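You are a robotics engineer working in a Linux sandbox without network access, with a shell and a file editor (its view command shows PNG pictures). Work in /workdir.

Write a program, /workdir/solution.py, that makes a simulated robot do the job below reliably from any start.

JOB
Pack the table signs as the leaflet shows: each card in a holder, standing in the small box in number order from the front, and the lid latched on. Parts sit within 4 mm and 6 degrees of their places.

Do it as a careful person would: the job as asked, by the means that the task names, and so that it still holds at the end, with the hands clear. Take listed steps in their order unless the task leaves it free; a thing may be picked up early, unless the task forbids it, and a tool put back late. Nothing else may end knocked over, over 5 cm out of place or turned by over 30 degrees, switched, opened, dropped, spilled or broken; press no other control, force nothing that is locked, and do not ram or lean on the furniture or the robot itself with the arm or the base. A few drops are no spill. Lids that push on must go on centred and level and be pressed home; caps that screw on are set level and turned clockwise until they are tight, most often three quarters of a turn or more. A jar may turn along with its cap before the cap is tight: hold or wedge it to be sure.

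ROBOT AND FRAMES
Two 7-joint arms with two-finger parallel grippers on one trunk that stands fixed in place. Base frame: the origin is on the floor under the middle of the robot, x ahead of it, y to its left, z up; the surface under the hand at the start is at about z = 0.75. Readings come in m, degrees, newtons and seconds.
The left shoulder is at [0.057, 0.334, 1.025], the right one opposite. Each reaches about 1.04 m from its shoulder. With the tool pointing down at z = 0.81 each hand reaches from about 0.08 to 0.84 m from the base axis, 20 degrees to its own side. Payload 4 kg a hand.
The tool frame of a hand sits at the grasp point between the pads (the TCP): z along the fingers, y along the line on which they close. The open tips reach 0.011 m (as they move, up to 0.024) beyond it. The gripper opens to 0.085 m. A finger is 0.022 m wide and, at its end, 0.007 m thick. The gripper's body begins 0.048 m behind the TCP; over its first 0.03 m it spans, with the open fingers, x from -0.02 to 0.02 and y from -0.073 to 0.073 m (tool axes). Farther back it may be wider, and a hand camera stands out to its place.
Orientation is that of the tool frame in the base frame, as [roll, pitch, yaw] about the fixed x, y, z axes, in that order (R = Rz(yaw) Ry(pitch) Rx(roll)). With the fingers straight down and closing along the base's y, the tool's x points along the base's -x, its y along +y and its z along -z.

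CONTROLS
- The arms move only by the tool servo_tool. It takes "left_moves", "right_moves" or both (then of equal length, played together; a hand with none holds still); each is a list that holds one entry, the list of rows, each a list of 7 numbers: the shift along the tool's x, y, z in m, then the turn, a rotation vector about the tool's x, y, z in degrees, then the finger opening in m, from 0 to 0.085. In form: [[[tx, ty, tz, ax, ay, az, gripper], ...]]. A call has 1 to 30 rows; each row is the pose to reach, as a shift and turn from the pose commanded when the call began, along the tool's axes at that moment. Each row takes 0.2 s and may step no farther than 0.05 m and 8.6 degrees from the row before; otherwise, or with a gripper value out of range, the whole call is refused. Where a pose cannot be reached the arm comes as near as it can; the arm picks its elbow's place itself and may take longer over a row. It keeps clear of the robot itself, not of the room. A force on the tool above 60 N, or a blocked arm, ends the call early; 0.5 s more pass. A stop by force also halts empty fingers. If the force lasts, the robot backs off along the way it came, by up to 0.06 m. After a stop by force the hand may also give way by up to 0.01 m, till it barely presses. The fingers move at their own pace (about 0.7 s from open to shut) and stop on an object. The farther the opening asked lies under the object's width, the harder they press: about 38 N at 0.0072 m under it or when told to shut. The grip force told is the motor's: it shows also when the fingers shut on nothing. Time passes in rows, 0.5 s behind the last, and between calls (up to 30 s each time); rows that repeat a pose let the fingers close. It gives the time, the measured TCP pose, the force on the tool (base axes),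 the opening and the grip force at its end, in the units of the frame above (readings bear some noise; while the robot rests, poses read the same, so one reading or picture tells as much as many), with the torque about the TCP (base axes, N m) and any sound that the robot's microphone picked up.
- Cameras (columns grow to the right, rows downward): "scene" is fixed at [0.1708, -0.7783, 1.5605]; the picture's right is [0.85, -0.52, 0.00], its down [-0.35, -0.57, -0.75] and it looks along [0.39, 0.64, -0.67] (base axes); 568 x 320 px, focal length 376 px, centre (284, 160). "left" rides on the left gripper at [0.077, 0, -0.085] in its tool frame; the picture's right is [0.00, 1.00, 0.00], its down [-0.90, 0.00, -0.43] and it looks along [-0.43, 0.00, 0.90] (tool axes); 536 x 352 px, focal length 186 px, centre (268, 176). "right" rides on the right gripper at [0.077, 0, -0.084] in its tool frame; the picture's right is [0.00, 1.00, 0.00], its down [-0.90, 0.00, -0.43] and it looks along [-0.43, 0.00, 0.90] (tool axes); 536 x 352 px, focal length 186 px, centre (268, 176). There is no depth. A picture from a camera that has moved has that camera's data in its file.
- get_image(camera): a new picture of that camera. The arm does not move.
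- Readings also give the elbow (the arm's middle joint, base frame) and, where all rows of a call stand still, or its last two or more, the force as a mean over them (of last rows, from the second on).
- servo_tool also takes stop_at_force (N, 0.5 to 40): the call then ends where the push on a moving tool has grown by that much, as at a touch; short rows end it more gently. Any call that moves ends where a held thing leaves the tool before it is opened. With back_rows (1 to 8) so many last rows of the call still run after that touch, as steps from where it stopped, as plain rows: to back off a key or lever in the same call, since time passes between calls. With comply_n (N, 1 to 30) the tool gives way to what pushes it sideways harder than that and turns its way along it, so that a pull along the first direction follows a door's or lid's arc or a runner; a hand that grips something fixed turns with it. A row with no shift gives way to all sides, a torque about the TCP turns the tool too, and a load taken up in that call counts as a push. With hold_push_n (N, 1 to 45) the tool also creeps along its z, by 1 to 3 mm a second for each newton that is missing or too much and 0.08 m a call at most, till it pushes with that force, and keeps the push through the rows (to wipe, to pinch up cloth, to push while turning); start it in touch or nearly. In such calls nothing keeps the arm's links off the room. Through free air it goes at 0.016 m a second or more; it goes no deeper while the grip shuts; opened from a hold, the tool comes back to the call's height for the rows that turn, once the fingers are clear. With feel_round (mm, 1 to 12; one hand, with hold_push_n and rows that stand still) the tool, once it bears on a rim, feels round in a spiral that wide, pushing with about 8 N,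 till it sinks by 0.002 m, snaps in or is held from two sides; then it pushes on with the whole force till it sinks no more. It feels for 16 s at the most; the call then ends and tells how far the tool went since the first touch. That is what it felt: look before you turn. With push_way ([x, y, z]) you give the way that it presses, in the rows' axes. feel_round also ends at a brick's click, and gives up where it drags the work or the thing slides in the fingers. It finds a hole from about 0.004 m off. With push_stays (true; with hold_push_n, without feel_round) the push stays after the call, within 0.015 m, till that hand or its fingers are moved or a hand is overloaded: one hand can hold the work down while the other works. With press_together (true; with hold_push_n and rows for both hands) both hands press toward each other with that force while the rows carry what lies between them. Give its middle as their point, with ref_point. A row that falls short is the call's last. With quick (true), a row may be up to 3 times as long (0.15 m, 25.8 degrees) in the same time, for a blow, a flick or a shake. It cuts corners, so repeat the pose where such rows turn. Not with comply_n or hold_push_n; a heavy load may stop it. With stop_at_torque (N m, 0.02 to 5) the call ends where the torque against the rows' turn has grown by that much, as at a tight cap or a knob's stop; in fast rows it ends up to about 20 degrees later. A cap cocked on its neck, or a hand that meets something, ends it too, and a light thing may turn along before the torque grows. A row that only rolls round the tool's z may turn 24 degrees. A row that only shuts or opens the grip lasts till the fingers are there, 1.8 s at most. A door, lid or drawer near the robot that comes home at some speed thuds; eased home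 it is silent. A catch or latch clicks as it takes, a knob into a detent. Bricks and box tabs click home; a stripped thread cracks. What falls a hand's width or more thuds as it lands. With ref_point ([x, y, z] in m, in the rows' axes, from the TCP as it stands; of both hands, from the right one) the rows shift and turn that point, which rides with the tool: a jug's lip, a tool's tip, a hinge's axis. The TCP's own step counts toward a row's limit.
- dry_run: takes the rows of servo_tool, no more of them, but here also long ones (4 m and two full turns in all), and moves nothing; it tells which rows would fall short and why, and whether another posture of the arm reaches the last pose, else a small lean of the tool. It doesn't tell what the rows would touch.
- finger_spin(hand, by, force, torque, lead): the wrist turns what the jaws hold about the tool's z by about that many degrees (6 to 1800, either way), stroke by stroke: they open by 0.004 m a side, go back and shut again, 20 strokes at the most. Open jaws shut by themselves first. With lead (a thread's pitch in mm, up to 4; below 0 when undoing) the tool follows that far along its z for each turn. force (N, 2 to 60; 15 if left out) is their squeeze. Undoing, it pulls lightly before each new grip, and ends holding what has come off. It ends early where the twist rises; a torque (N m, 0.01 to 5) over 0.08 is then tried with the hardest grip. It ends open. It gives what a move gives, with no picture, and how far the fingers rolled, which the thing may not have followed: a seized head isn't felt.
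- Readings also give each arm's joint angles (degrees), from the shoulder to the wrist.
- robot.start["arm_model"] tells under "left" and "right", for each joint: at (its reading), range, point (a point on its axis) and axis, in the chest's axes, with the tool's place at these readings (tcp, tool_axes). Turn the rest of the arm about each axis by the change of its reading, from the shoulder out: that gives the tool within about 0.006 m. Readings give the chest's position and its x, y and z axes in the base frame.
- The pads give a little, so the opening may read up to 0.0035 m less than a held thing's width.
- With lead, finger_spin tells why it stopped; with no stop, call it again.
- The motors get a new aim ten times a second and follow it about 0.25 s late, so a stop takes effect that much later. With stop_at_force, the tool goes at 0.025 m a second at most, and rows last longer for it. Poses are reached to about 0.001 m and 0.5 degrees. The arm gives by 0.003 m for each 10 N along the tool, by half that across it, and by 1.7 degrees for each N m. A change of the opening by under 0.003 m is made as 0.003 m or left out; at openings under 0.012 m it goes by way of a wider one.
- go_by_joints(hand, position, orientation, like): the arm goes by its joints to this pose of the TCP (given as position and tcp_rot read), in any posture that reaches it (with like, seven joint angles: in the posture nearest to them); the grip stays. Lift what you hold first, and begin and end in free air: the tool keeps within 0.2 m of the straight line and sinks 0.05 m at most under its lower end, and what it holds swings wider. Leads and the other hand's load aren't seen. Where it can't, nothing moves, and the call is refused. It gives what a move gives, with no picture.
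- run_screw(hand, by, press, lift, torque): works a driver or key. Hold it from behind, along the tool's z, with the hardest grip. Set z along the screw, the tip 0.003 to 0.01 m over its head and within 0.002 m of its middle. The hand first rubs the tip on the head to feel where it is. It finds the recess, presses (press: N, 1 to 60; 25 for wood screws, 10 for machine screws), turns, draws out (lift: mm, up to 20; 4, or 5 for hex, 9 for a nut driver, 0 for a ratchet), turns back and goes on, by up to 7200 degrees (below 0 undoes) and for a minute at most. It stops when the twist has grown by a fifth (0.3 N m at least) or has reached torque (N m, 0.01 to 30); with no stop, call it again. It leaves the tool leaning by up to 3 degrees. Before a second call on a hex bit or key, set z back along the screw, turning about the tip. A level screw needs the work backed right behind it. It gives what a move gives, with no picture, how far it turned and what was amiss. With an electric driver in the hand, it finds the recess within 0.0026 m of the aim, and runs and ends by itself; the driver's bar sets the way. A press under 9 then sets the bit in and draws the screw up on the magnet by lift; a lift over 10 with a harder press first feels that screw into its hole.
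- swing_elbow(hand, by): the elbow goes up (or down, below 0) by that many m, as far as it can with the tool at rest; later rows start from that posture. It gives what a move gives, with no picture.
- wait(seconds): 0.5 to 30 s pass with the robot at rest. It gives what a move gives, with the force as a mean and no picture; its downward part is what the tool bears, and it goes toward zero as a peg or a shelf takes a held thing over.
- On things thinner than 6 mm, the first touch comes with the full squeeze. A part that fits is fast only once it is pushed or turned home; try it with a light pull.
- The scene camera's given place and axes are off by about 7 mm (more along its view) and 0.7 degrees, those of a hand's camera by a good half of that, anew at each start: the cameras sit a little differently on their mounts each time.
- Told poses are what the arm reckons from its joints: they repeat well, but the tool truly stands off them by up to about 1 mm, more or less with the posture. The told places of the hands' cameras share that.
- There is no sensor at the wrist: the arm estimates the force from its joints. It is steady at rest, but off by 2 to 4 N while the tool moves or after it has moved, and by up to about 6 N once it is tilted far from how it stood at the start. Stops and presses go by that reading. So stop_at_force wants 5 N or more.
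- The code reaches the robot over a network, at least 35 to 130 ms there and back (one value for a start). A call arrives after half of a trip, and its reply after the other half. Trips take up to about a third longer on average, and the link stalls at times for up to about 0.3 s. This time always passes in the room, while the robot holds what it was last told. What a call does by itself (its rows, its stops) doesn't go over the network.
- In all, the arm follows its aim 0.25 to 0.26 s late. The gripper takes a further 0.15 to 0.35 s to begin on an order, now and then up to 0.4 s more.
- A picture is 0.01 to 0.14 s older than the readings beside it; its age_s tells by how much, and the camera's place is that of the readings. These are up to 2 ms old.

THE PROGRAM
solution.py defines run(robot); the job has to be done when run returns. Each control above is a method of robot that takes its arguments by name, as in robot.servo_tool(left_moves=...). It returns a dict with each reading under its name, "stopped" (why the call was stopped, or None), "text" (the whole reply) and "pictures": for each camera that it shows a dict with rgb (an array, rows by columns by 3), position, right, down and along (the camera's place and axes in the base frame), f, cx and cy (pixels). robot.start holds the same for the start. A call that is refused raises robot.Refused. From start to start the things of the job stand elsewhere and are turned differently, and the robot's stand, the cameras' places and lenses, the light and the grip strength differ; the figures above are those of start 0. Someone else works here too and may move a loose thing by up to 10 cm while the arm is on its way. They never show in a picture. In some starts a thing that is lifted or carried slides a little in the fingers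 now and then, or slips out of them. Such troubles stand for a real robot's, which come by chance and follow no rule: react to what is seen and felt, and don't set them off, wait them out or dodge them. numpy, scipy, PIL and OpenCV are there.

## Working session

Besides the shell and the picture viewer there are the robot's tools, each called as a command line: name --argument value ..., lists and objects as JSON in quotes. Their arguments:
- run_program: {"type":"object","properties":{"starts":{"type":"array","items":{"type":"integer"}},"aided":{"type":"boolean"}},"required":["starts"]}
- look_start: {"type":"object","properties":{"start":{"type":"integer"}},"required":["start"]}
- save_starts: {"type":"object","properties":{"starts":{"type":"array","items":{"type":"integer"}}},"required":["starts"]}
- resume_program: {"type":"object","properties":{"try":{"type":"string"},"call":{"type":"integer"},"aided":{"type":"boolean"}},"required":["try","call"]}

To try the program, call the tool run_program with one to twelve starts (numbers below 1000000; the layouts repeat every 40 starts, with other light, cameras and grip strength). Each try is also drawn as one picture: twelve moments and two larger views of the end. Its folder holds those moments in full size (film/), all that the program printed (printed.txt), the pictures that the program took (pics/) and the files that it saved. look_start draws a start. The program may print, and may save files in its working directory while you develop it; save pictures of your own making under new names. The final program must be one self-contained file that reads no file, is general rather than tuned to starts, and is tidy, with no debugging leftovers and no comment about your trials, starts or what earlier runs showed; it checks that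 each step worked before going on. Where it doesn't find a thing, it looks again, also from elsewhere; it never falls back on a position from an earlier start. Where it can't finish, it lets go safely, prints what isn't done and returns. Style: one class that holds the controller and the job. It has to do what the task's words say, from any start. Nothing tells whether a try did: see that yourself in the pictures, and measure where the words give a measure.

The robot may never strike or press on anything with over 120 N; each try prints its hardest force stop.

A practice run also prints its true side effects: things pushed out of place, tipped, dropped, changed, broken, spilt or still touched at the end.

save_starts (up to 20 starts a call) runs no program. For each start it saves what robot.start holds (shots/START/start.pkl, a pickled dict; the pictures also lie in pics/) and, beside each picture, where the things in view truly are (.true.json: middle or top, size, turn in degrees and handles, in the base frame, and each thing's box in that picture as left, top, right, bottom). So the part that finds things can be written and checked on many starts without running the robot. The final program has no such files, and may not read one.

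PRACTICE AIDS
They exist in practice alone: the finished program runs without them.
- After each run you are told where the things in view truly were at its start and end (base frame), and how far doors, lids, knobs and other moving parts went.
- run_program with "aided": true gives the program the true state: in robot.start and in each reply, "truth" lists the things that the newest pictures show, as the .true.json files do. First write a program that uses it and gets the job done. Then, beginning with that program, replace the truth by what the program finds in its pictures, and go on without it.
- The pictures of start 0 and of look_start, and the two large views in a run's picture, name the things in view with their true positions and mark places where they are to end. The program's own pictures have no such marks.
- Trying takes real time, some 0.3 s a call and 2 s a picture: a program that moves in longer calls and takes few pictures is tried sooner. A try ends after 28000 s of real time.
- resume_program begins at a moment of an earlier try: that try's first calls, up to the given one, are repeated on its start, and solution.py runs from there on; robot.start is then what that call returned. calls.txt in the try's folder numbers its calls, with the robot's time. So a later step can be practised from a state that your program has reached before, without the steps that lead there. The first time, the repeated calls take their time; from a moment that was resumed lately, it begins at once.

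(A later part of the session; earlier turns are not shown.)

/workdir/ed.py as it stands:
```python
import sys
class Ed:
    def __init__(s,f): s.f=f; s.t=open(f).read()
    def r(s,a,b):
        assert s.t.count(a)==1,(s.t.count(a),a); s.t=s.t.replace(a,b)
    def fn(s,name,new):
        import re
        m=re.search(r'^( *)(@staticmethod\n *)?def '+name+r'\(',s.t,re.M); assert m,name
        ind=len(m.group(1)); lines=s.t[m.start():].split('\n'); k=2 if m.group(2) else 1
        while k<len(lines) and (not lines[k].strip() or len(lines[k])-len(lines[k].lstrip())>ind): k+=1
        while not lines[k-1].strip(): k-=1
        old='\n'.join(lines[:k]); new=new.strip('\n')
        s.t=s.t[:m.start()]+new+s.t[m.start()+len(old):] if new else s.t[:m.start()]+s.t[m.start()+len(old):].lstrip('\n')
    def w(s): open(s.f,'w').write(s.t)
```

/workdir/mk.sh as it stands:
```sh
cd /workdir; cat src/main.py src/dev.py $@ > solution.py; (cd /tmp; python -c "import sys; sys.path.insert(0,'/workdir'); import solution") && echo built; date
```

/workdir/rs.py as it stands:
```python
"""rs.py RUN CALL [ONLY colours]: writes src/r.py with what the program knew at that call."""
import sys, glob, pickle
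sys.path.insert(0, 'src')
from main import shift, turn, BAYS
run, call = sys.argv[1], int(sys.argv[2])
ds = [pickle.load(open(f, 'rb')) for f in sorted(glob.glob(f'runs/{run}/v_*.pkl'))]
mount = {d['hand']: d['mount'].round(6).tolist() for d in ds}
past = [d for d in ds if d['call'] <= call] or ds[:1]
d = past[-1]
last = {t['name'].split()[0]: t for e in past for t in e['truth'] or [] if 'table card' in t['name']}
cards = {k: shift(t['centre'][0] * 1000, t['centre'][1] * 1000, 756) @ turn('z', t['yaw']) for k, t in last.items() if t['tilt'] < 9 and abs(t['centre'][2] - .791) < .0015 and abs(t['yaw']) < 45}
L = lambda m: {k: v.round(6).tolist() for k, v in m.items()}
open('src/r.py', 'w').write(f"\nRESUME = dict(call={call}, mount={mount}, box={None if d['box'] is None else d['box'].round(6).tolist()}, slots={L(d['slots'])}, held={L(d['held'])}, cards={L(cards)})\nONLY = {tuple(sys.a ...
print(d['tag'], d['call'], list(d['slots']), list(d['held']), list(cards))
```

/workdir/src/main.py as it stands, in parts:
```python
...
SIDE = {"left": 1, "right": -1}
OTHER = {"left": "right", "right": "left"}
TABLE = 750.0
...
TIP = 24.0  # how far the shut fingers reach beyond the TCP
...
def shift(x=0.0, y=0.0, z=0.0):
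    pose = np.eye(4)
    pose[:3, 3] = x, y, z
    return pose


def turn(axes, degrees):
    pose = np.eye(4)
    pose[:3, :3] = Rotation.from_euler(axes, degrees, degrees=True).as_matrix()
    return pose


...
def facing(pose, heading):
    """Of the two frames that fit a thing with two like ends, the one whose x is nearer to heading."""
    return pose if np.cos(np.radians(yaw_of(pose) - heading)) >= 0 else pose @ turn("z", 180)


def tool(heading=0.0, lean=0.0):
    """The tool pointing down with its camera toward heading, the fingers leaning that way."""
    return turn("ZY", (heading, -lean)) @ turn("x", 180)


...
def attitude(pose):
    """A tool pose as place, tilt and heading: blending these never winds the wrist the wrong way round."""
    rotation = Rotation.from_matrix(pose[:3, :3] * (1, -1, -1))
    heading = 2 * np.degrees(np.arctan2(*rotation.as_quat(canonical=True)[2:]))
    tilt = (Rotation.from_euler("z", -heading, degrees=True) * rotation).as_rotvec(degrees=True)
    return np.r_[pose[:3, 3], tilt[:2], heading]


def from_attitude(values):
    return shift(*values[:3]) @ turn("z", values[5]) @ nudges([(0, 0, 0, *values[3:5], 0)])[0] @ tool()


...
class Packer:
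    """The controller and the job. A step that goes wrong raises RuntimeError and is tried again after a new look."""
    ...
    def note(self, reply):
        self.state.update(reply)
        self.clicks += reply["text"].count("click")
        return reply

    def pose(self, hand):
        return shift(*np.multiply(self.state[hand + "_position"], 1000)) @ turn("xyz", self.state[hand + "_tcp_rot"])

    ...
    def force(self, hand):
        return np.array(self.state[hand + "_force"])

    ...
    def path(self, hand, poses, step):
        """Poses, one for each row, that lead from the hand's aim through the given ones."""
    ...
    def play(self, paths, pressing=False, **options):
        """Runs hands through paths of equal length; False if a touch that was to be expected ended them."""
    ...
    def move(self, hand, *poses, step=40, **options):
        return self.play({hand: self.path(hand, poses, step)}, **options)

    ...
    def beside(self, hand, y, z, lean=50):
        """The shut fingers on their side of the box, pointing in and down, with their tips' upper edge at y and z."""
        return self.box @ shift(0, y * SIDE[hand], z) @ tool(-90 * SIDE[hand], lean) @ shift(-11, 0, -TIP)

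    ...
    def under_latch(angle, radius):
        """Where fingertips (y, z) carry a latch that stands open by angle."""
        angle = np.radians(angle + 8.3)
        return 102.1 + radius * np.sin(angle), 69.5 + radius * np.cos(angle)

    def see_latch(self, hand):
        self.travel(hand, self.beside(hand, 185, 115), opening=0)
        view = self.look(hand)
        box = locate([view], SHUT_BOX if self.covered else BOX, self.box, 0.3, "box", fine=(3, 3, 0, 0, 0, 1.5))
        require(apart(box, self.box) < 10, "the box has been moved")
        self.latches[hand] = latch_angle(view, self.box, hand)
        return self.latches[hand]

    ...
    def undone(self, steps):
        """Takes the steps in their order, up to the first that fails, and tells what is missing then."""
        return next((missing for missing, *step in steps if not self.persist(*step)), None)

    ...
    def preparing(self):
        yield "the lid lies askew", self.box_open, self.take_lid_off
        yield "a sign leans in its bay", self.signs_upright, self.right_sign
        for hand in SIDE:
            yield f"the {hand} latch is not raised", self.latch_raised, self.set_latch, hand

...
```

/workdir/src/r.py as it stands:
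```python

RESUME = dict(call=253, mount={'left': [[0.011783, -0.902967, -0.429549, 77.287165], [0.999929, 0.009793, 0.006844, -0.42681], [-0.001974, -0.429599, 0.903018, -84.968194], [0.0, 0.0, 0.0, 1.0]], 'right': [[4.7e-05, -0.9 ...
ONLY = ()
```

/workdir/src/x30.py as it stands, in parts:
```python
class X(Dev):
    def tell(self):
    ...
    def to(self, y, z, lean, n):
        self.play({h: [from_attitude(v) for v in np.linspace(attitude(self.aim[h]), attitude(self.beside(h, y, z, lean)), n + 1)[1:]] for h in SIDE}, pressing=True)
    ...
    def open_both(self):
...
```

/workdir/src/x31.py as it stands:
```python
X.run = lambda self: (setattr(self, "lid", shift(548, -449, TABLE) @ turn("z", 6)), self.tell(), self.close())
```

run_program --starts '[179,186,191,172]' --aided true

```text
start 179: the program ran to its end; ended at 476 s after 261 calls; force stops 0; side effects: none; picture: runs/118_start179/film.png
truly, at the start (base frame, m): small clear box middle [0.698, -0.028, 0.797], turned -90.0 degrees; lid with the black handle middle [0.7, -0.315, 0.769], turned 11.0 degrees; acrylic sign holder middle [0.605, 0.18, 0.781], turned 77.0 degrees; red table card middle [0.646, 0.377, 0.791], turned 15.0 degrees; acrylic sign holder middle [0.687, 0.199, 0.781], turned -97.0 degrees; yellow table card middle [0.662, 0.319, 0.791], turned 15.0 degrees; acrylic sign holder middle [0.775, 0.23, 0.781], turned -97.0 degrees; green table card middle [0.638, 0.406, 0.791], turned 15.0 degrees; acrylic sign holder middle [0.953, 0.12, 0.781], turned -66.0 degrees; blue table card middle [0.655, 0.345, 0.791], turned 15.0 degrees; right latch of the small box middle [0.699, -0.142, 0.81], turned to 158.0 degrees (shut 0.0, open 158.0); card rack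 middle [0.651, 0.361, 0.76], turned 15.0 degrees; left latch of the small box middle [0.697, 0.085, 0.81], turned to 158.0 degrees (shut 0.0, open 158.0); marker pack middle [0.665, 0.485, 0.759], turned -3.0 degrees
truly, at the end (base frame, m): small clear box middle [0.688, 0.013, 0.797], turned -83.0 degrees; lid with the black handle middle [0.689, 0.014, 0.85], turned 97.0 degrees; acrylic sign holder middle [0.667, 0.01, 0.785], turned 97.0 degrees; red table card middle [0.646, 0.377, 0.791], turned 15.0 degrees; acrylic sign holder middle [0.749, 0.019, 0.785], turned -83.0 degrees; yellow table card middle [0.662, 0.319, 0.791], turned 15.0 degrees; acrylic sign holder middle [0.628, 0.004, 0.785], turned -83.0 degrees; green table card middle [0.638, 0.406, 0.791], turned 15.0 degrees; acrylic sign holder middle [0.708, 0.014, 0.785], turned -83.0 degrees; blue table card middle [0.655, 0.345, 0.791], turned 15.0 degrees; marker pack middle [0.665, 0.485, 0.759], turned -3.0 degrees; brown kit box left front ear middle [0.617, 0.641, 0.751], turned to -0.0 degrees (shut 90.0, open 0.0); card rack middle [0.651, 0.361, 0.76], turned 15.0 degrees; brown kit box inner wall middle [0.74, 0.581, 0.751], turned to -0.0 degrees (shut 90.0, open 0.0); brown kit box wall top middle [0.74, 0.61, 0.751], turned to -0.0 degrees (shut 90.0, open 0.0); brown kit box left side middle [0.617, 0.763, 0.751], turned to 0.0 degrees (shut 90.0, open 0.0)
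truly, parts that move: right latch of the small box turns from 0 (shut) to 158 (open) degrees: 158 at the start, -0 to 158 on the way, 0 at the end; left latch of the small box turns from 0 (shut) to 158 (open) degrees: 158 at the start, -0 to 158 on the way, -0 at the end; brown kit box left front ear turns from 90 (shut) to 0 (open) degrees: -0 at the start, -0 to -0 on the way, -0 at the end; brown kit box inner wall turns from 90 (shut) to 0 (open) degrees: -0 at the start, -0 to -0 on the way, -0 at the end; brown kit box wall top turns from 90 (shut) to 0 (open) degrees: -0 at the start, -0 to -0 on the way, -0 at the end; brown kit box left side turns from 90 (shut) to 0 (open) degrees: 0 at the start, 0 to 0 on the way, 0 at the end; brown kit box front wall turns from 90 (shut) to 0 (open) degrees: -0 at the start, -0 to -0 on the way, -0 at the end
q1 0 [2/0 7,6] 0 15 18
q2 1 [3/1 7,6] 0 12 17
clicked 3
STATS {'q1': [2, 0, 0], 'q2': [2, 1, 0]}
The signs are packed and latched in.
t 476.1 calls 261 pictures 70

start 186: the program ran to its end; ended at 322 s after 200 calls; force stops 0; side effects: none; picture: runs/118_start186/film.png
truly, at the start (base frame, m): small clear box middle [0.595, -0.185, 0.797], turned -94.0 degrees; lid with the black handle middle [0.619, -0.502, 0.769], turned 76.0 degrees; acrylic sign holder middle [0.516, 0.04, 0.781], turned -91.0 degrees; red table card middle [0.671, 0.238, 0.791], turned -9.0 degrees; acrylic sign holder middle [0.588, 0.055, 0.781], turned -105.0 degrees; yellow table card middle [0.661, 0.179, 0.791], turned -9.0 degrees; acrylic sign holder middle [0.678, 0.043, 0.781], turned -86.0 degrees; green table card middle [0.675, 0.268, 0.791], turned -9.0 degrees; acrylic sign holder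 middle [0.842, -0.056, 0.781], turned -62.0 degrees; blue table card middle [0.665, 0.205, 0.791], turned -9.0 degrees; right latch of the small box middle [0.587, -0.299, 0.81], turned to 158.0 degrees (shut 0.0, open 158.0); left latch of the small box middle [0.604, -0.072, 0.81], turned to 158.0 degrees (shut 0.0, open 158.0); table sign leaflet middle [0.841, -0.39, 0.895], turned -88.0 degrees; marker pack middle [0.565, 0.335, 0.759], turned -3.0 degrees
truly, at the end (base frame, m): small clear box middle [0.586, -0.151, 0.797], turned -89.0 degrees; lid with the black handle middle [0.586, -0.152, 0.85], turned 91.0 degrees; acrylic sign holder middle [0.564, -0.152, 0.785], turned -89.0 degrees; red table card middle [0.671, 0.238, 0.791], turned -9.0 degrees; acrylic sign holder middle [0.646, -0.151, 0.785], turned -89.0 degrees; yellow table card middle [0.661, 0.179, 0.791], turned -9.0 degrees; acrylic sign holder middle [0.524, -0.152, 0.785], turned -89.0 degrees; acrylic sign holder middle [0.606, -0.15, 0.785], turned -89.0 degrees; blue table card middle [0.665, 0.205, 0.791], turned -9.0 degrees; brown kit box left front ear middle [0.517, 0.491, 0.751], turned to -0.0 degrees (shut 90.0, open 0.0); brown kit box left side middle [0.517, 0.613, 0.751], turned to 0.0 degrees (shut 90.0, open 0.0); marker pack middle [0.565, 0.335, 0.759], turned -3.0 degrees; right latch of the small box middle [0.587, -0.26, 0.839], turned to 8.6 degrees (shut 0.0, open 158.0); brown kit box front wall middle [0.64, 0.49, 0.751], turned to -0.0 degrees (shut 90.0, open 0.0); brown kit box inner wall middle [0.64, 0.431, 0.751], turned to -0.0 degrees (shut 90.0, open 0.0); card rack middle [0.668, 0.222, 0.76], turned -9.0 degrees
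truly, parts that move: right latch of the small box turns from 0 (shut) to 158 (open) degrees: 158 at the start, 6.9 to 158 on the way, 8.6 at the end; left latch of the small box turns from 0 (shut) to 158 (open) degrees: 158 at the start, -0 to 158 on the way, 0 at the end; brown kit box inner wall turns from 90 (shut) to 0 (open) degrees: -0 at the start, -0 to -0 on the way, -0 at the end; brown kit box left front ear turns from 90 (shut) to 0 (open) degrees: -0 at the start, -0 to -0 on the way, -0 at the end; brown kit box wall top turns from 90 (shut) to 0 (open) degrees: -0 at the start, -0 to -0 on the way, -0 at the end; brown kit box front wall turns from 90 (shut) to 0 (open) degrees: -0 at the start, -0 to -0 on the way, -0 at the end; brown kit box left side turns from 90 (shut) to 0 (open) degrees: 0 at the start, 0 to 0 on the way, 0 at the end
Trouble: the right hand lost what it held.
q1 0 [2/1 7,7] 0 15 16
q2 1 [3/0 0,7] 1 14 13
clicked 1
STATS {'q1': [1, 0, 0], 'q2': [1, 1, 0]}
The signs are packed and latched in.
t 322.1 calls 200 pictures 54

start 191: the program ran to its end; ended at 316 s after 186 calls; force stops 0; side effects: none; picture: runs/118_start191/film.png
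truly, at the start (base frame, m): small clear box middle [0.577, -0.13, 0.797], turned -87.0 degrees; lid with the black handle middle [0.578, -0.424, 0.769], turned -119.0 degrees; acrylic sign holder middle [0.467, 0.145, 0.781], turned -82.0 degrees; red table card middle [0.567, 0.328, 0.791], turned -10.0 degrees; acrylic sign holder middle [0.531, 0.092, 0.781], turned -90.0 degrees; yellow table card middle [0.556, 0.269, 0.791], turned -10.0 degrees; acrylic sign holder middle [0.596, 0.141, 0.781], turned -84.0 degrees; green table card middle [0.572, 0.358, 0.791], turned -10.0 degrees; acrylic sign holder middle [0.736, 0.083, 0.781], turned -26.0 degrees; blue table card middle [0.561, 0.295, 0.791], turned -10.0 degrees; left latch of the small box middle [0.571, -0.017, 0.81], turned to 158.0 degrees (shut 0.0, open 158.0); card rack middle [0.564, 0.312, 0.76], turned -10.0 degrees; right latch of the small box middle [0.583, -0.244, 0.81], turned to 158.0 degrees (shut 0.0, open 158.0); marker pack middle [0.515, 0.435, 0.759], turned -3.0 degrees; red timer middle [0.665, 0.435, 0.759], turned -95.0 degrees; table sign leaflet middle [0.809, -0.29, 0.895], turned -90.0 degrees
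truly, at the end (base frame, m): small clear box middle [0.499, -0.118, 0.797], turned -82.0 degrees; lid with the black handle middle [0.499, -0.118, 0.85], turned -82.0 degrees; acrylic sign holder middle [0.479, -0.122, 0.785], turned -82.0 degrees; acrylic sign holder middle [0.56, -0.11, 0.785], turned -82.0 degrees; acrylic sign holder middle [0.439, -0.127, 0.785], turned -82.0 degrees; acrylic sign holder middle [0.52, -0.117, 0.785], turned 98.0 degrees; right latch of the small box middle [0.514, -0.227, 0.839], turned to 8.7 degrees (shut 0.0, open 158.0); brown kit box middle [0.59, 0.713, 0.751], turned 0.0 degrees; brown kit box right front ear middle [0.713, 0.591, 0.751], turned to -0.0 degrees (shut 90.0, open 0.0); brown kit box right side middle [0.713, 0.713, 0.751], turned to 0.0 degrees (shut 90.0, open 0.0); table sign leaflet middle [0.809, -0.29, 0.895], turned -90.0 degrees
truly, parts that move: left latch of the small box turns from 0 (shut) to 158 (open) degrees: 158 at the start, -0 to 158 on the way, 0 at the end; right latch of the small box turns from 0 (shut) to 158 (open) degrees: 158 at the start, 6.4 to 158 on the way, 8.7 at the end; brown kit box inner wall turns from 90 (shut) to 0 (open) degrees: -0 at the start, -0 to -0 on the way, -0 at the end; brown kit box left front ear turns from 90 (shut) to 0 (open) degrees: -0 at the start, -0 to -0 on the way, -0 at the end; brown kit box wall top turns from 90 (shut) to 0 (open) degrees: -0 at the start, -0 to -0 on the way, -0 at the end; brown kit box front wall turns from 90 (shut) to 0 (open) degrees: -0 at the start, -0 to -0 on the way, -0 at the end; brown kit box right front ear turns from 90 (shut) to 0 (open) degrees: -0 at the start, -0 to -0 on the way, -0 at the end; brown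 kit box right side turns from 90 (shut) to 0 (open) degrees: 0 at the start, 0 to 0 on the way, 0 at the end
Trouble: the box is not where it was seen.
q1 0 [2/1 0,6] 1 18 16
clicked 0
STATS {'q1': [1, 0, 0], 'q2': [0, 0, 0]}
The signs are packed and latched in.
t 315.6 calls 186 pictures 52

start 172: the program ran to its end; ended at 292 s after 173 calls; force stops 0; side effects: none; picture: runs/118_start172/film.png
truly, at the start (base frame, m): small clear box middle [0.601, -0.08, 0.797], turned -88.0 degrees; lid with the black handle middle [0.623, -0.382, 0.769], turned 168.0 degrees; acrylic sign holder middle [0.515, 0.155, 0.781], turned -100.0 degrees; red table card middle [0.564, 0.339, 0.791], turned -5.0 degrees; acrylic sign holder middle [0.586, 0.142, 0.781], turned -94.0 degrees; yellow table card middle [0.558, 0.28, 0.791], turned -5.0 degrees; acrylic sign holder middle [0.658, 0.127, 0.781], turned -80.0 degrees; green table card middle [0.567, 0.369, 0.791], turned -5.0 degrees; acrylic sign holder middle [0.851, 0.093, 0.781], turned -120.0 degrees; blue table card middle [0.561, 0.306, 0.791], turned -5.0 degrees; right latch of the small box middle [0.605, -0.194, 0.81], turned to 158.0 degrees (shut 0.0, open 158.0); left latch of the small box middle [0.596, 0.033, 0.81], turned to 158.0 degrees (shut 0.0, open 158.0); card rack middle [0.562, 0.323, 0.76], turned -5.0 degrees; marker pack middle [0.565, 0.435, 0.759], turned -3.0 degrees
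truly, at the end (base frame, m): small clear box middle [0.59, -0.05, 0.797], turned -83.0 degrees; lid with the black handle middle [0.591, -0.048, 0.85], turned -83.0 degrees; acrylic sign holder middle [0.57, -0.053, 0.785], turned -84.0 degrees; red table card middle [0.564, 0.339, 0.791], turned -5.0 degrees; acrylic sign holder middle [0.651, -0.044, 0.785], turned -83.0 degrees; yellow table card middle [0.558, 0.28, 0.791], turned -5.0 degrees; acrylic sign holder middle [0.53, -0.058, 0.785], turned -83.0 degrees; green table card middle [0.567, 0.369, 0.791], turned -5.0 degrees; acrylic sign holder middle [0.61, -0.049, 0.785], turned -83.0 degrees; blue table card middle [0.561, 0.306, 0.791], turned -5.0 degrees; marker pack middle [0.565, 0.435, 0.759], turned -3.0 degrees; brown kit box left front ear middle [0.517, 0.591, 0.751], turned to -0.0 degrees (shut 90.0, open 0.0); card rack middle [0.562, 0.323, 0.76], turned -5.0 degrees; brown kit box inner wall middle [0.64, 0.531, 0.751], turned to -0.0 degrees (shut 90.0, open 0.0); brown kit box wall top middle [0.64, 0.56, 0.751], turned to -0.0 degrees (shut 90.0, open 0.0); brown kit box front wall middle [0.64, 0.59, 0.751], turned to -0.0 degrees (shut 90.0, open 0.0)
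truly, parts that move: right latch of the small box turns from 0 (shut) to 158 (open) degrees: 158 at the start, -0 to 158 on the way, 0 at the end; left latch of the small box turns from 0 (shut) to 158 (open) degrees: 158 at the start, -0 to 158 on the way, 0 at the end; brown kit box inner wall turns from 90 (shut) to 0 (open) degrees: -0 at the start, -0 to -0 on the way, -0 at the end; brown kit box left front ear turns from 90 (shut) to 0 (open) degrees: -0 at the start, -0 to -0 on the way, -0 at the end; brown kit box wall top turns from 90 (shut) to 0 (open) degrees: -0 at the start, -0 to -0 on the way, -0 at the end; brown kit box front wall turns from 90 (shut) to 0 (open) degrees: -0 at the start, -0 to -0 on the way, -0 at the end
q1 0 [3/1 0,0] 2 15 13
clicked 0
STATS {'q1': [1, 0, 0], 'q2': [0, 0, 0]}
The signs are packed and latched in.
t 292.4 calls 173 pictures 46
```

```bash
cd /workdir; python - <<'E'
import sys; sys.path.insert(0,'/workdir')
from ed import Ed
e=Ed('/workdir/src/x30.py')
e.r('[(122, 89), (103, 96), (103, 94)])','[(123, 88), (110, 95)])')
e.r('[(104, 100), (103, 94)])','[(111, 98), (111, 94)])')
e.r('''                if 0 in self.ang and not self.thrown: print("clicked", rep); break
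''','''                if 0 in self.ang and not self.thrown:
                    for k in range(4):
                        self.open_both(); s = self.tell()
                        if 0 not in self.ang: break
                    print("clicked", rep, k, s)
                    if 0 in self.ang: break
                    if self.thrown: self.covered = False; self.overview = []
                    continue
''')
e.r('''    def close(self):''','''    def open_both(self):
        self.to(125, 135, 35, 4); self.to(58, 125, 30, 3)
        for hand in SIDE:
            if self.ang[hand == "right"] > 30: continue
            other = OTHER[hand]
            self.move(other, self.beside(other, 56, 125, 30), self.beside(other, 56, 106, 30), step=8, pressing=True)
            self.play({other: [self.aim[other]] * 3}, pressing=True, hold_push_n=30, push_way=(-self.aim[other][2, :3]).tolist(), push_stays=True)
            self.aim[other] = self.pose(other)
            self.play({hand: [self.beside(hand, y, z, 30) for y, z in [(58, 125), (62, 112), (66, 109)] + [(y, 109) for y in range(72, 107, 3)] + [(104, 116), (100, 130), (80, 130)]]}, pressing=True)
            self.move(other, self.beside(other, 56, 130, 30), step=10, pressing=True)
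        self.to(185, 125, 50, 6)
    def close(self):''')
e.w()
E
sh mk.sh src/x30.py
```

```text
built
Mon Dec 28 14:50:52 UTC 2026
```

run_program --starts '[197,186,191,172]' --aided true

```text
start 197: the program ran to its end; ended at 1405 s after 591 calls; force stops 2, the hardest at 66 N; side effects: sign lid on the floor; picture: runs/119_start197/film.png
truly, at the start (base frame, m): small clear box middle [0.565, -0.124, 0.797], turned -87.0 degrees; lid with the black handle middle [0.565, -0.387, 0.769], turned 92.0 degrees; acrylic sign holder middle [0.442, 0.151, 0.781], turned -92.0 degrees; red table card middle [0.7, 0.333, 0.791], turned 12.0 degrees; acrylic sign holder middle [0.523, 0.122, 0.781], turned -106.0 degrees; yellow table card middle [0.713, 0.274, 0.791], turned 12.0 degrees; acrylic sign holder middle [0.618, 0.143, 0.781], turned -99.0 degrees; green table card middle [0.694, 0.362, 0.791], turned 12.0 degrees; acrylic sign holder middle [0.813, 0.009, 0.781], turned -99.0 degrees; blue table card middle [0.707, 0.3, 0.791], turned 12.0 degrees; right latch of the small box middle [0.57, -0.238, 0.81], turned to 158.0 degrees (shut 0.0, open 158.0); left latch of the small box middle [0.559, -0.011, 0.81], turned to 158.0 degrees (shut 0.0, open 158.0); table sign leaflet middle [0.794, -0.305, 0.895], turned -89.0 degrees; brown kit box left front ear middle [0.467, 0.591, 0.751], turned to -0.0 degrees (shut 90.0, open 0.0); brown kit box left side middle [0.467, 0.713, 0.751], turned to 0.0 degrees (shut 90.0, open 0.0); marker pack middle [0.515, 0.435, 0.759], turned -3.0 degrees
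truly, at the end (base frame, m): small clear box middle [0.551, -0.267, 0.797], turned -92.0 degrees; lid with the black handle middle [0.57, -0.719, 0.019], turned -127.0 degrees; acrylic sign holder middle [0.529, -0.265, 0.785], turned -92.0 degrees; red table card middle [0.7, 0.333, 0.791], turned 12.0 degrees; acrylic sign holder middle [0.612, -0.269, 0.785], turned -93.0 degrees; yellow table card middle [0.713, 0.274, 0.791], turned 12.0 degrees; acrylic sign holder middle [0.489, -0.264, 0.785], turned -92.0 degrees; green table card middle [0.694, 0.362, 0.791], turned 12.0 degrees; acrylic sign holder middle [0.572, -0.267, 0.785], turned -93.0 degrees; blue table card middle [0.707, 0.3, 0.791], turned 12.0 degrees; right latch of the small box middle [0.546, -0.388, 0.831], turned to 62.5 degrees (shut 0.0, open 158.0); marker pack middle [0.515, 0.435, 0.759], turned -3.0 degrees; brown kit box left front ear middle [0.467, 0.591, 0.751], turned to -0.0 degrees (shut 90.0, open 0.0); brown kit box inner wall middle [0.59, 0.531, 0.751], turned to -0.0 degrees (shut 90.0, open 0.0); brown kit box wall top middle [0.59, 0.56, 0.751], turned to -0.0 degrees (shut 90.0, open 0.0); brown kit box front wall middle [0.59, 0.59, 0.751], turned to -0.0 degrees (shut 90.0, open 0.0)
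truly, parts that move: right latch of the small box turns from 0 (shut) to 158 (open) degrees: 158 at the start, -0 to 158 on the way, 62.5 at the end; left latch of the small box turns from 0 (shut) to 158 (open) degrees: 158 at the start, 7.6 to 158 on the way, 83.7 at the end; brown kit box left front ear turns from 90 (shut) to 0 (open) degrees: -0 at the start, -0 to -0 on the way, -0 at the end; brown kit box left side turns from 90 (shut) to 0 (open) degrees: 0 at the start, 0 to 0 on the way, 0 at the end; brown kit box inner wall turns from 90 (shut) to 0 (open) degrees: -0 at the start, -0 to -0 on the way, -0 at the end; brown kit box wall top turns from 90 (shut) to 0 (open) degrees: -0 at the start, -0 to -0 on the way, -0 at the end; brown kit box front wall turns from 90 (shut) to 0 (open) degrees: -0 at the start, -0 to -0 on the way, -0 at the end; brown kit box right front ear turns from 90 (shut) to 0 (open) degrees: -0 at the start, -0 to -0 on the way, -0 at the end
q1 0 [1/1 8,6] 0 8 8
q2 1 [1/0 8,0] 1 7 5
clicked 1 0 [2/3 78,84]
  open 2 [49/0 110,13]
err 2 row 1 steps farther than a row can; nothing moved
clicked 5 0 [14/1 58,54]
q1 6 [32/14 8,33 T[-1. 15. 17.]] 0 5 8
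Trouble: the left arm fell short.
clicked 7 1 [50/0 84,62]
err 8 row 1 steps farther than a row can; nothing moved
Trouble: the left arm fell short.
  thud release call 479
  thud find_lid call 480
Trouble: the lid is not to be seen.
Trouble: the lid is not to be seen.
Trouble: the lid is not to be seen.
Trouble: the lid is not to be seen.
Trouble: the lid is not to be seen.
Trouble: the lid is not to be seen.
Trouble: the lid is not to be seen.
Trouble: the lid is not to be seen.
STATS {'q1': [4, 1, 1], 'q2': [4, 0, 0]}
The signs are packed and latched in.
t 1405.4 calls 589 pictures 167

start 186: the program ran to its end; ended at 1643 s after 691 calls; force stops 0; side effects: sign lid on the floor; picture: runs/119_start186/film.png
truly, at the start (base frame, m): small clear box middle [0.595, -0.185, 0.797], turned -94.0 degrees; lid with the black handle middle [0.619, -0.502, 0.769], turned 76.0 degrees; acrylic sign holder middle [0.516, 0.04, 0.781], turned -91.0 degrees; red table card middle [0.671, 0.238, 0.791], turned -9.0 degrees; acrylic sign holder middle [0.588, 0.055, 0.781], turned -105.0 degrees; yellow table card middle [0.661, 0.179, 0.791], turned -9.0 degrees; acrylic sign holder middle [0.678, 0.043, 0.781], turned -86.0 degrees; green table card middle [0.675, 0.268, 0.791], turned -9.0 degrees; acrylic sign holder middle [0.842, -0.056, 0.781], turned -62.0 degrees; blue table card middle [0.665, 0.205, 0.791], turned -9.0 degrees; right latch of the small box middle [0.587, -0.299, 0.81], turned to 158.0 degrees (shut 0.0, open 158.0); left latch of the small box middle [0.604, -0.072, 0.81], turned to 158.0 degrees (shut 0.0, open 158.0); table sign leaflet middle [0.841, -0.39, 0.895], turned -88.0 degrees; marker pack middle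 [0.565, 0.335, 0.759], turned -3.0 degrees
truly, at the end (base frame, m): small clear box middle [0.66, -0.139, 0.797], turned -101.0 degrees; lid with the black handle middle [0.25, -0.15, 0.025], turned 59.0 degrees; acrylic sign holder middle [0.64, -0.136, 0.785], turned -101.0 degrees; red table card middle [0.671, 0.238, 0.791], turned -9.0 degrees; acrylic sign holder middle [0.72, -0.151, 0.785], turned -101.0 degrees; yellow table card middle [0.661, 0.179, 0.791], turned -9.0 degrees; acrylic sign holder middle [0.599, -0.129, 0.785], turned -100.0 degrees; green table card middle [0.675, 0.268, 0.791], turned -9.0 degrees; acrylic sign holder middle [0.68, -0.144, 0.785], turned -101.0 degrees; blue table card middle [0.665, 0.205, 0.791], turned -9.0 degrees; brown kit box left front ear middle [0.517, 0.491, 0.751], turned to -0.0 degrees (shut 90.0, open 0.0); brown kit box left side middle [0.517, 0.613, 0.751], turned to 0.0 degrees (shut 90.0, open 0.0); marker pack middle [0.565, 0.335, 0.759], turned -3.0 degrees; brown kit box front wall middle [0.64, 0.49, 0.751], turned to -0.0 degrees (shut 90.0, open 0.0); brown kit box wall top middle [0.64, 0.46, 0.751], turned to -0.0 degrees (shut 90.0, open 0.0); brown kit box inner wall middle [0.64, 0.431, 0.751], turned to -0.0 degrees (shut 90.0, open 0.0)
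truly, parts that move: right latch of the small box turns from 0 (shut) to 158 (open) degrees: 158 at the start, 7.6 to 158 on the way, 8.6 at the end; left latch of the small box turns from 0 (shut) to 158 (open) degrees: 158 at the start, 7.3 to 158 on the way, 8.9 at the end; brown kit box inner wall turns from 90 (shut) to 0 (open) degrees: -0 at the start, -0 to -0 on the way, -0 at the end; brown kit box left front ear turns from 90 (shut) to 0 (open) degrees: -0 at the start, -0 to -0 on the way, -0 at the end; brown kit box wall top turns from 90 (shut) to 0 (open) degrees: -0 at the start, -0 to -0 on the way, -0 at the end; brown kit box front wall turns from 90 (shut) to 0 (open) degrees: -0 at the start, -0 to -0 on the way, -0 at the end; brown kit box left side turns from 90 (shut) to 0 (open) degrees: 0 at the start, 0 to 0 on the way, 0 at the end
Trouble: the right hand lost what it held.
  rescue [56.8 24.7 79.9] [  0.5 -44.4  90.8] right [ 654.3 -178.8  865.8    0.4  -44.4   91.1] call 46 picture 14
Trouble: something is in the way of the right hand.
q1 0 [1/0 8,8] 0 8 8
q2 1 [1/0 8,8] 0 7 6
q2 79 [1/101 8,8 T[-99. -16.  13.]] 0 8 6
  thud to call 557
Trouble: the lid is not to be seen.
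Trouble: the lid is not to be seen.
Trouble: the lid is not to be seen.
Trouble: the lid is not to be seen.
Trouble: the lid is not to be seen.
Trouble: the lid is not to be seen.
Trouble: the lid is not to be seen.
Trouble: the lid is not to be seen.
Trouble: the lid is not to be seen.
Trouble: the lid is not to be seen.
STATS {'q1': [40, 0, 0], 'q2': [40, 1, 1]}
The signs are packed and latched in.
t 1642.7 calls 691 pictures 130

start 191: the program ran to its end; ended at 623 s after 337 calls; force stops 12, the hardest at 68 N; side effects: sign lid is still touched; picture: runs/119_start191/film.png
truly, at the start (base frame, m): small clear box middle [0.577, -0.13, 0.797], turned -87.0 degrees; lid with the black handle middle [0.578, -0.424, 0.769], turned -119.0 degrees; acrylic sign holder middle [0.467, 0.145, 0.781], turned -82.0 degrees; red table card middle [0.567, 0.328, 0.791], turned -10.0 degrees; acrylic sign holder middle [0.531, 0.092, 0.781], turned -90.0 degrees; yellow table card middle [0.556, 0.269, 0.791], turned -10.0 degrees; acrylic sign holder middle [0.596, 0.141, 0.781], turned -84.0 degrees; green table card middle [0.572, 0.358, 0.791], turned -10.0 degrees; acrylic sign holder middle [0.736, 0.083, 0.781], turned -26.0 degrees; blue table card middle [0.561, 0.295, 0.791], turned -10.0 degrees; left latch of the small box middle [0.571, -0.017, 0.81], turned to 158.0 degrees (shut 0.0, open 158.0); card rack middle [0.564, 0.312, 0.76], turned -10.0 degrees; right latch of the small box middle [0.583, -0.244, 0.81], turned to 158.0 degrees (shut 0.0, open 158.0); marker pack middle [0.515, 0.435, 0.759], turned -3.0 degrees; red timer middle [0.665, 0.435, 0.759], turned -95.0 degrees; table sign leaflet middle [0.809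, -0.29, 0.895], turned -90.0 degrees
truly, at the end (base frame, m): small clear box middle [0.448, -0.483, 0.941], turned -150.0 degrees; lid with the black handle middle [0.441, -0.488, 0.995], turned -150.0 degrees; acrylic sign holder middle [0.438, -0.464, 0.929], turned -150.0 degrees; red table card middle [0.567, 0.328, 0.791], turned -10.0 degrees; acrylic sign holder middle [0.479, -0.535, 0.928], turned -150.0 degrees; yellow table card middle [0.556, 0.269, 0.791], turned -10.0 degrees; acrylic sign holder middle [0.418, -0.43, 0.929], turned -150.0 degrees; green table card middle [0.572, 0.358, 0.791], turned -10.0 degrees; acrylic sign holder middle [0.458, -0.5, 0.928], turned 30.0 degrees; blue table card middle [0.561, 0.295, 0.791], turned -10.0 degrees; left latch of the small box middle [0.533, -0.434, 1.001], turned to 0.0 degrees (shut 0.0, open 158.0); right latch of the small box middle [0.35, -0.54, 0.964], turned to 0.0 degrees (shut 0.0, open 158.0); marker pack middle [0.515, 0.435, 0.759], turned -3.0 degrees; brown kit box left front ear middle [0.467, 0.591, 0.751], turned to -0.0 degrees (shut 90.0, open 0.0); brown kit box inner wall middle [0.59, 0.531, 0.751], turned to -0.0 degrees (shut 90.0, open 0.0); brown kit box wall top middle [0.59, 0.56, 0.751], turned to -0.0 degrees (shut 90.0, open 0.0)
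truly, parts that move: left latch of the small box turns from 0 (shut) to 158 (open) degrees: 158 at the start, -0 to 158 on the way, 0 at the end; right latch of the small box turns from 0 (shut) to 158 (open) degrees: 158 at the start, 0 to 158 on the way, 0 at the end; brown kit box inner wall turns from 90 (shut) to 0 (open) degrees: -0 at the start, -0 to -0 on the way, -0 at the end; brown kit box left front ear turns from 90 (shut) to 0 (open) degrees: -0 at the start, -0 to -0 on the way, -0 at the end; brown kit box wall top turns from 90 (shut) to 0 (open) degrees: -0 at the start, -0 to -0 on the way, -0 at the end; brown kit box front wall turns from 90 (shut) to 0 (open) degrees: -0 at the start, -0 to -0 on the way, -0 at the end
q1 0 [1/0 7,8] 0 9 7
q2 1 [0/0 0,8] 1 6 4
clicked 1 2 [8/1 81,77]
  open 2 [19/5 0,0]
err 2 row 1 steps farther than a row can; nothing moved
Trouble: stopped in row 12 (right hand): the force on the tool passed its limit at 65 N (the readings are from after the stop); the commanded pose is now the measured one.
Trouble: stopped in row 13 (right hand): the force on the tool passed its limit at 67 N (the readings are from after the stop); the commanded pose is now the measured one.
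Trouble: stopped in row 17 (right hand): the force on the tool passed its limit at 67 N (the readings are from after the stop); the commanded pose is now the measured one.
Trouble: stopped in row 14 (right hand): the force on the tool passed its limit at 67 N (the readings are from after the stop); the commanded pose is now the measured one.
Trouble: stopped in row 13 (right hand): the force on the tool passed its limit at 67 N (the readings are from after the stop); the commanded pose is now the measured one.
Trouble: stopped in row 17 (right hand): the force on the tool passed its limit at 66 N (the readings are from after the stop); the commanded pose is now the measured one.
Trouble: stopped in row 14 (right hand): the force on the tool passed its limit at 60 N (the readings are from after the stop); the commanded pose is now the measured one.
Trouble: stopped in row 13 (right hand): the force on the tool passed its limit at 67 N (the readings are from after the stop); the commanded pose is now the measured one.
Trouble: stopped in row 17 (right hand): the force on the tool passed its limit at 67 N (the readings are from after the stop); the commanded pose is now the measured one.
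Trouble: stopped in row 14 (right hand): the force on the tool passed its limit at 68 N (the readings are from after the stop); the commanded pose is now the measured one.
STATS {'q1': [2, 0, 0], 'q2': [1, 0, 0]}
The signs are packed and latched in.
Trouble: stopped in row 6 (right hand): the force on the tool passed its limit at 68 N (the readings are from after the stop); the commanded pose is now the measured one.
t 622.8 calls 336 pictures 89

start 172: the program ran to its end; ended at 600 s after 319 calls; force stops 10, the hardest at 72 N; side effects: sign lid is still touched; picture: runs/119_start172/film.png
truly, at the start (base frame, m): small clear box middle [0.601, -0.08, 0.797], turned -88.0 degrees; lid with the black handle middle [0.623, -0.382, 0.769], turned 168.0 degrees; acrylic sign holder middle [0.515, 0.155, 0.781], turned -100.0 degrees; red table card middle [0.564, 0.339, 0.791], turned -5.0 degrees; acrylic sign holder middle [0.586, 0.142, 0.781], turned -94.0 degrees; yellow table card middle [0.558, 0.28, 0.791], turned -5.0 degrees; acrylic sign holder middle [0.658, 0.127, 0.781], turned -80.0 degrees; green table card middle [0.567, 0.369, 0.791], turned -5.0 degrees; acrylic sign holder middle [0.851, 0.093, 0.781], turned -120.0 degrees; blue table card middle [0.561, 0.306, 0.791], turned -5.0 degrees; right latch of the small box middle [0.605, -0.194, 0.81], turned to 158.0 degrees (shut 0.0, open 158.0); left latch of the small box middle [0.596, 0.033, 0.81], turned to 158.0 degrees (shut 0.0, open 158.0); card rack middle [0.562, 0.323, 0.76], turned -5.0 degrees; marker pack middle [0.565, 0.435, 0.759], turned -3.0 degrees
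truly, at the end (base frame, m): small clear box middle [0.552, -0.271, 0.797], turned -88.0 degrees; lid with the black handle middle [0.438, -0.489, 0.995], turned -150.0 degrees; acrylic sign holder middle [0.532, -0.271, 0.785], turned -88.0 degrees; red table card middle [0.564, 0.339, 0.791], turned -5.0 degrees; acrylic sign holder middle [0.613, -0.268, 0.785], turned -88.0 degrees; yellow table card middle [0.558, 0.28, 0.791], turned -5.0 degrees; acrylic sign holder middle [0.491, -0.274, 0.785], turned -88.0 degrees; green table card middle [0.567, 0.369, 0.791], turned -5.0 degrees; acrylic sign holder middle [0.573, -0.269, 0.785], turned -88.0 degrees; blue table card middle [0.561, 0.306, 0.791], turned -5.0 degrees; right latch of the small box middle [0.556, -0.394, 0.825], turned to 85.4 degrees (shut 0.0, open 158.0); marker pack middle [0.565, 0.435, 0.759], turned -3.0 degrees; brown kit box left front ear middle [0.517, 0.591, 0.751], turned to -0.0 degrees (shut 90.0, open 0.0); card rack middle [0.562, 0.323, 0.76], turned -5.0 degrees; brown kit box inner wall middle [0.64, 0.531, 0.751], turned to -0.0 degrees (shut 90.0, open 0.0); brown kit box wall top middle [0.64, 0.56, 0.751], turned to -0.0 degrees (shut 90.0, open 0.0)
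truly, parts that move: right latch of the small box turns from 0 (shut) to 158 (open) degrees: 158 at the start, 7.8 to 158 on the way, 85.4 at the end; left latch of the small box turns from 0 (shut) to 158 (open) degrees: 158 at the start, -0 to 158 on the way, 41.3 at the end; brown kit box inner wall turns from 90 (shut) to 0 (open) degrees: -0 at the start, -0 to -0 on the way, -0 at the end; brown kit box left front ear turns from 90 (shut) to 0 (open) degrees: -0 at the start, -0 to -0 on the way, -0 at the end; brown kit box wall top turns from 90 (shut) to 0 (open) degrees: -0 at the start, -0 to -0 on the way, -0 at the end; brown kit box front wall turns from 90 (shut) to 0 (open) degrees: -0 at the start, -0 to -0 on the way, -0 at the end
q1 0 [1/0 7,8] 0 9 7
q2 1 [1/1 8,8] 0 8 5
clicked 3 0 [8/1 82,96]
q1 4 [4/7 40,16 T[-3. -3.  8.]] 0 7 4
Trouble: the left arm fell short.
Trouble: stopped in row 22 (right hand): the force on the tool passed its limit at 70 N (the readings are from after the stop); the commanded pose is now the measured one.
Trouble: stopped in row 13 (right hand): the force on the tool passed its limit at 70 N (the readings are from after the stop); the commanded pose is now the measured one.
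Trouble: stopped in row 12 (right hand): the force on the tool passed its limit at 69 N (the readings are from after the stop); the commanded pose is now the measured one.
Trouble: stopped in row 16 (right hand): the force on the tool passed its limit at 70 N (the readings are from after the stop); the commanded pose is now the measured one.
Trouble: stopped in row 13 (right hand): the force on the tool passed its limit at 69 N (the readings are from after the stop); the commanded pose is now the measured one.
Trouble: stopped in row 12 (right hand): the force on the tool passed its limit at 72 N (the readings are from after the stop); the commanded pose is now the measured one.
Trouble: stopped in row 16 (right hand): the force on the tool passed its limit at 68 N (the readings are from after the stop); the commanded pose is now the measured one.
Trouble: stopped in row 13 (right hand): the force on the tool passed its limit at 67 N (the readings are from after the stop); the commanded pose is now the measured one.
Trouble: stopped in row 12 (right hand): the force on the tool passed its limit at 70 N (the readings are from after the stop); the commanded pose is now the measured one.
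STATS {'q1': [3, 1, 1], 'q2': [2, 0, 0]}
The signs are packed and latched in.
Trouble: stopped in row 6 (right hand): the force on the tool passed its limit at 60 N (the readings are from after the stop); the commanded pose is now the measured one.
t 599.8 calls 319 pictures 85
```

```bash
cd /workdir; cat > src/x30.py <<'E'
class X(Dev):
    roll = 0
    def tell(self):
        self.note(self.robot.get_image(camera="left"))
        T = self.state["truth"]
        now = {t["name"][:9]: np.r_[np.multiply(t["centre"], 1000), t.get("yaw") or 0] for t in T if "lid w" in t["name"] or "small clear" in t["name"]}
        old, self.was = getattr(self, "was", now), now
        self.moved = now["small cle"] - old["small cle"]
        self.ang = [next((round(t["now"]) for t in T if h + " latch" in t["name"]), -1) for h in SIDE]
        self.box = facing(shift(*now["small cle"][:2], TABLE) @ turn("z", now["small cle"][3] + 90), 0)
        self.off = (inv(self.box) @ np.r_[now["lid with "][:3], 1])[:3] - (0, 0, 100) if "lid with " in now else np.full(3, 99)
        self.thrown = bool(np.abs(self.off).max() > 4.5)
        self.kick = bool(self.thrown or norm(self.moved[:2]) > 3)
        return f"[{norm(self.moved[:2]):.0f} {self.ang[0]},{self.ang[1]}" + f" T{self.off.round()}" * self.thrown + "]"
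    def missed(self, *a): pass
    def at(self, hand, y, z, lean=50, roll=0):
        r = np.radians(roll)
        return self.box @ shift(0, y * SIDE[hand], z) @ tool(-90 * SIDE[hand], lean) @ shift(-11 * np.cos(r) - 7 * abs(np.sin(r)), 0, -TIP) @ turn("z", roll)
    def both(self, points, *rest):
        return self.play({hand: [self.at(hand, *point, *rest) for point in points] for hand in SIDE}, pressing=True)
    def way(self, *legs):
        rows = {}
        for h in SIDE:
            rows[h] = [self.aim[h]]
            for n, *point in legs: rows[h] += [from_attitude(v) for v in np.linspace(attitude(rows[h][-1]), attitude(self.at(h, *point)), n + 1)[1:]]
        self.play({h: r[1:] for h, r in rows.items()}, pressing=True)
    def reopen(self, lean, roll):
        self.way((3, 128, 92, lean, roll), (3, 128, 126, 45, 0), (2, 95, 130, 35), (1, 66, 126, 30), (1, 62, 116, 30), (2, 65, 110, 30), (9, 103, 110, 30), (1, 104, 116, 30), (1, 108, 130, 35), (3, 185, 115, 50))
    def close(self):
        stats = {v: [0, 0, 0] for v in STROKES}; self.covered = "RESUME" in globals()
        for rep in range(REPS):
            try:
                if not self.covered:
                    if self.undone(self.preparing()) or not self.persist(self.lid_seated, self.put_lid_on, attempts=3): break
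                    self.see_latch("right"); self.see_latch("left"); self.tell()
                v = list(STROKES)[rep % len(STROKES)]
                lean, roll, points = STROKES[v]
                self.way((3, 170, 90, lean, roll))
                if SHOW:
                    self.both(points[:-5], lean, roll); print(v, points[-6], self.tell(), end=" ")
                    for p in points[-5:]: self.both([p], lean, roll); print(p, self.tell(), round(norm(self.force("left"))), end=" ")
                    print()
                else: self.both(points, lean, roll)
                s = self.tell()
                stats[v][0] += 1; stats[v][1] += self.kick; stats[v][2] += self.thrown
                if self.kick: print(v, rep, s)
                if self.thrown: self.way((6, 150, 90, lean, roll), (3, 185, 135, 50))
                elif 0 in self.ang: print("clicked", v, rep); break
                else:
                    self.reopen(lean, roll); s = self.tell()
                    if self.thrown or not 40 < self.ang[0] < 95: print("  open", rep, s)
                if self.thrown: self.covered = False; self.overview = []
                if self.off[2] < -200 or self.off[2] == 99: break
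            except (RuntimeError, self.robot.Refused) as e:
                print("err", rep, e); break
        print("STATS", stats); raise KeyboardInterrupt
    def persist(self, done, act, *what, attempts=4): return super().persist(done, act, *what, attempts=attempts)
    def filling(self): return list(super().filling())[:4]
    def find_leaning(self, views): self.leaning = []
    def survey(self): Packer.survey(self)
UNDER = [(155, 72), (140, 60), (130, 54), (130, 54)]
ARC = [tuple(round(float(v), 1) for v in Packer.under_latch(a, 29.5)) for a in range(105, 40, -10)]
END = [(121, 89), (116, 92.5), (113, 94), (112, 94)]
STROKES = dict(roll=(50, 20, UNDER + ARC + END), flat=(62, 0, UNDER + ARC + END), steep=(35, 0, UNDER + ARC + END),
               high=(50, 0, UNDER + ARC[:-1] + [(128, 90), (125, 96), (120, 100), (116, 102), (114, 102)]),
               low=(50, 0, UNDER + ARC[:-1] + [(124, 84), (120, 86), (116, 88), (113, 89), (112, 89)]))
REPS = 5; SHOW = 1
E
python rs.py 112_start199 253; sh mk.sh src/r.py src/x30.py src/x31.py
```

```text
see_latch 253 ['blue', 'red', 'yellow', 'green'] [] []
built
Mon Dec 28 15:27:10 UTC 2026
```

resume_program --try "112_start199" --call 253 --aided true

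```text
start 199: the program ran to its end; ended at 490 s after 81 calls; force stops 0; side effects: none; picture: runs/120_start199/film.png
truly, at the start (base frame, m): small clear box middle [0.552, -0.149, 0.797], turned -76.0 degrees; lid with the black handle middle [0.548, -0.449, 0.769], turned -84.0 degrees; acrylic sign holder middle [0.47, 0.087, 0.781], turned -103.0 degrees; red table card middle [0.616, 0.278, 0.791], turned 1.0 degrees; acrylic sign holder middle [0.541, 0.088, 0.781], turned -90.0 degrees; yellow table card middle [0.617, 0.218, 0.791], turned 1.0 degrees; acrylic sign holder middle [0.619, 0.085, 0.781], turned -103.0 degrees; green table card middle [0.615, 0.308, 0.791], turned 1.0 degrees; acrylic sign holder middle [0.763, -0.017, 0.781], turned -71.0 degrees; blue table card middle [0.616, 0.244, 0.791], turned 1.0 degrees; left latch of the small box middle [0.524, -0.039, 0.81], turned to 158.0 degrees (shut 0.0, open 158.0); right latch of the small box middle [0.58, -0.259, 0.81], turned to 158.0 degrees (shut 0.0, open 158.0); marker pack middle [0.515, 0.385, 0.759], turned -3.0 degrees; card rack middle [0.616, 0.261, 0.76], turned 1.0 degrees
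truly, at the end (base frame, m): small clear box middle [0.554, -0.15, 0.797], turned -76.0 degrees; lid with the black handle middle [0.554, -0.15, 0.85], turned -77.0 degrees; acrylic sign holder middle [0.534, -0.155, 0.785], turned -76.0 degrees; red table card middle [0.495, -0.164, 0.793], turned -76.0 degrees; acrylic sign holder middle [0.613, -0.135, 0.785], turned -76.0 degrees; yellow table card middle [0.534, -0.154, 0.793], turned -76.0 degrees; acrylic sign holder middle [0.495, -0.165, 0.785], turned -76.0 degrees; green table card middle [0.573, -0.144, 0.793], turned -76.0 degrees; acrylic sign holder middle [0.574, -0.145, 0.785], turned -76.0 degrees; blue table card middle [0.612, -0.135, 0.793], turned -76.0 degrees; right latch of the small box middle [0.582, -0.267, 0.832], turned to 59.7 degrees (shut 0.0, open 158.0); left latch of the small box middle [0.525, -0.033, 0.832], turned to 58.6 degrees (shut 0.0, open 158.0); table sign leaflet middle [0.798, -0.347, 0.895], turned -89.0 degrees; card rack middle [0.616, 0.269, 0.76], turned 2.0 degrees; marker pack middle [0.515, 0.385, 0.759], turned -3.0 degrees; red timer middle [0.665, 0.385, 0.759], turned -95.0 degrees
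truly, parts that move: left latch of the small box turns from 0 (shut) to 158 (open) degrees: 158 at the start, 5.5 to 158 on the way, 58.6 at the end; right latch of the small box turns from 0 (shut) to 158 (open) degrees: 158 at the start, 6.2 to 158 on the way, 59.7 at the end; brown kit box inner wall turns from 90 (shut) to 0 (open) degrees: -0 at the start, -0 to -0 on the way, -0 at the end; brown kit box left front ear turns from 90 (shut) to 0 (open) degrees: -0 at the start, -0 to -0 on the way, -0 at the end; brown kit box wall top turns from 90 (shut) to 0 (open) degrees: -0 at the start, -0 to -0 on the way, -0 at the end; brown kit box front wall turns from 90 (shut) to 0 (open) degrees: -0 at the start, -0 to -0 on the way, -0 at the end; brown kit box left side turns from 90 (shut) to 0 (open) degrees: 0 at the start, 0 to 0 on the way, 0 at the end
roll (128.5, 82.8) [0 47,46] (125.8, 87.1) [0 37,35] 3 (121, 89) [0 28,26] 2 (116, 92.5) [0 15,13] 3 (113, 94) [0 8,8] 3 (112, 94) [0 8,8] 3 
flat (128.5, 82.8) [0 49,48] (125.8, 87.1) [0 38,37] 2 (121, 89) [0 29,28] 2 (116, 92.5) [0 13,12] 3 (113, 94) [0 8,7] 4 (112, 94) [1 8,7] 5 
steep (128.5, 82.8) [0 42,41] (125.8, 87.1) [0 33,33] 2 (121, 89) [0 21,21] 3 (116, 92.5) [0 8,9] 2 (113, 94) [0 7,7] 4 (112, 94) [0 7,6] 5 
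high (128.5, 82.8) [0 45,46] (128, 90) [0 34,34] 2 (125, 96) [0 20,21] 1 (120, 100) [0 8,9] 2 (116, 102) [0 6,7] 6 (114, 102) [0 6,6] 9 
low (128.5, 82.8) [0 45,46] (124, 84) [0 38,38] 3 (120, 86) [0 29,29] 3 (116, 88) [0 18,19] 2 (113, 89) [0 8,8] 3 (112, 89) [0 8,8] 4 
STATS {'roll': [1, 0, 0], 'flat': [1, 0, 0], 'steep': [1, 0, 0], 'high': [1, 0, 0], 'low': [1, 0, 0]}
t 489.4 calls 334 pictures 0
```

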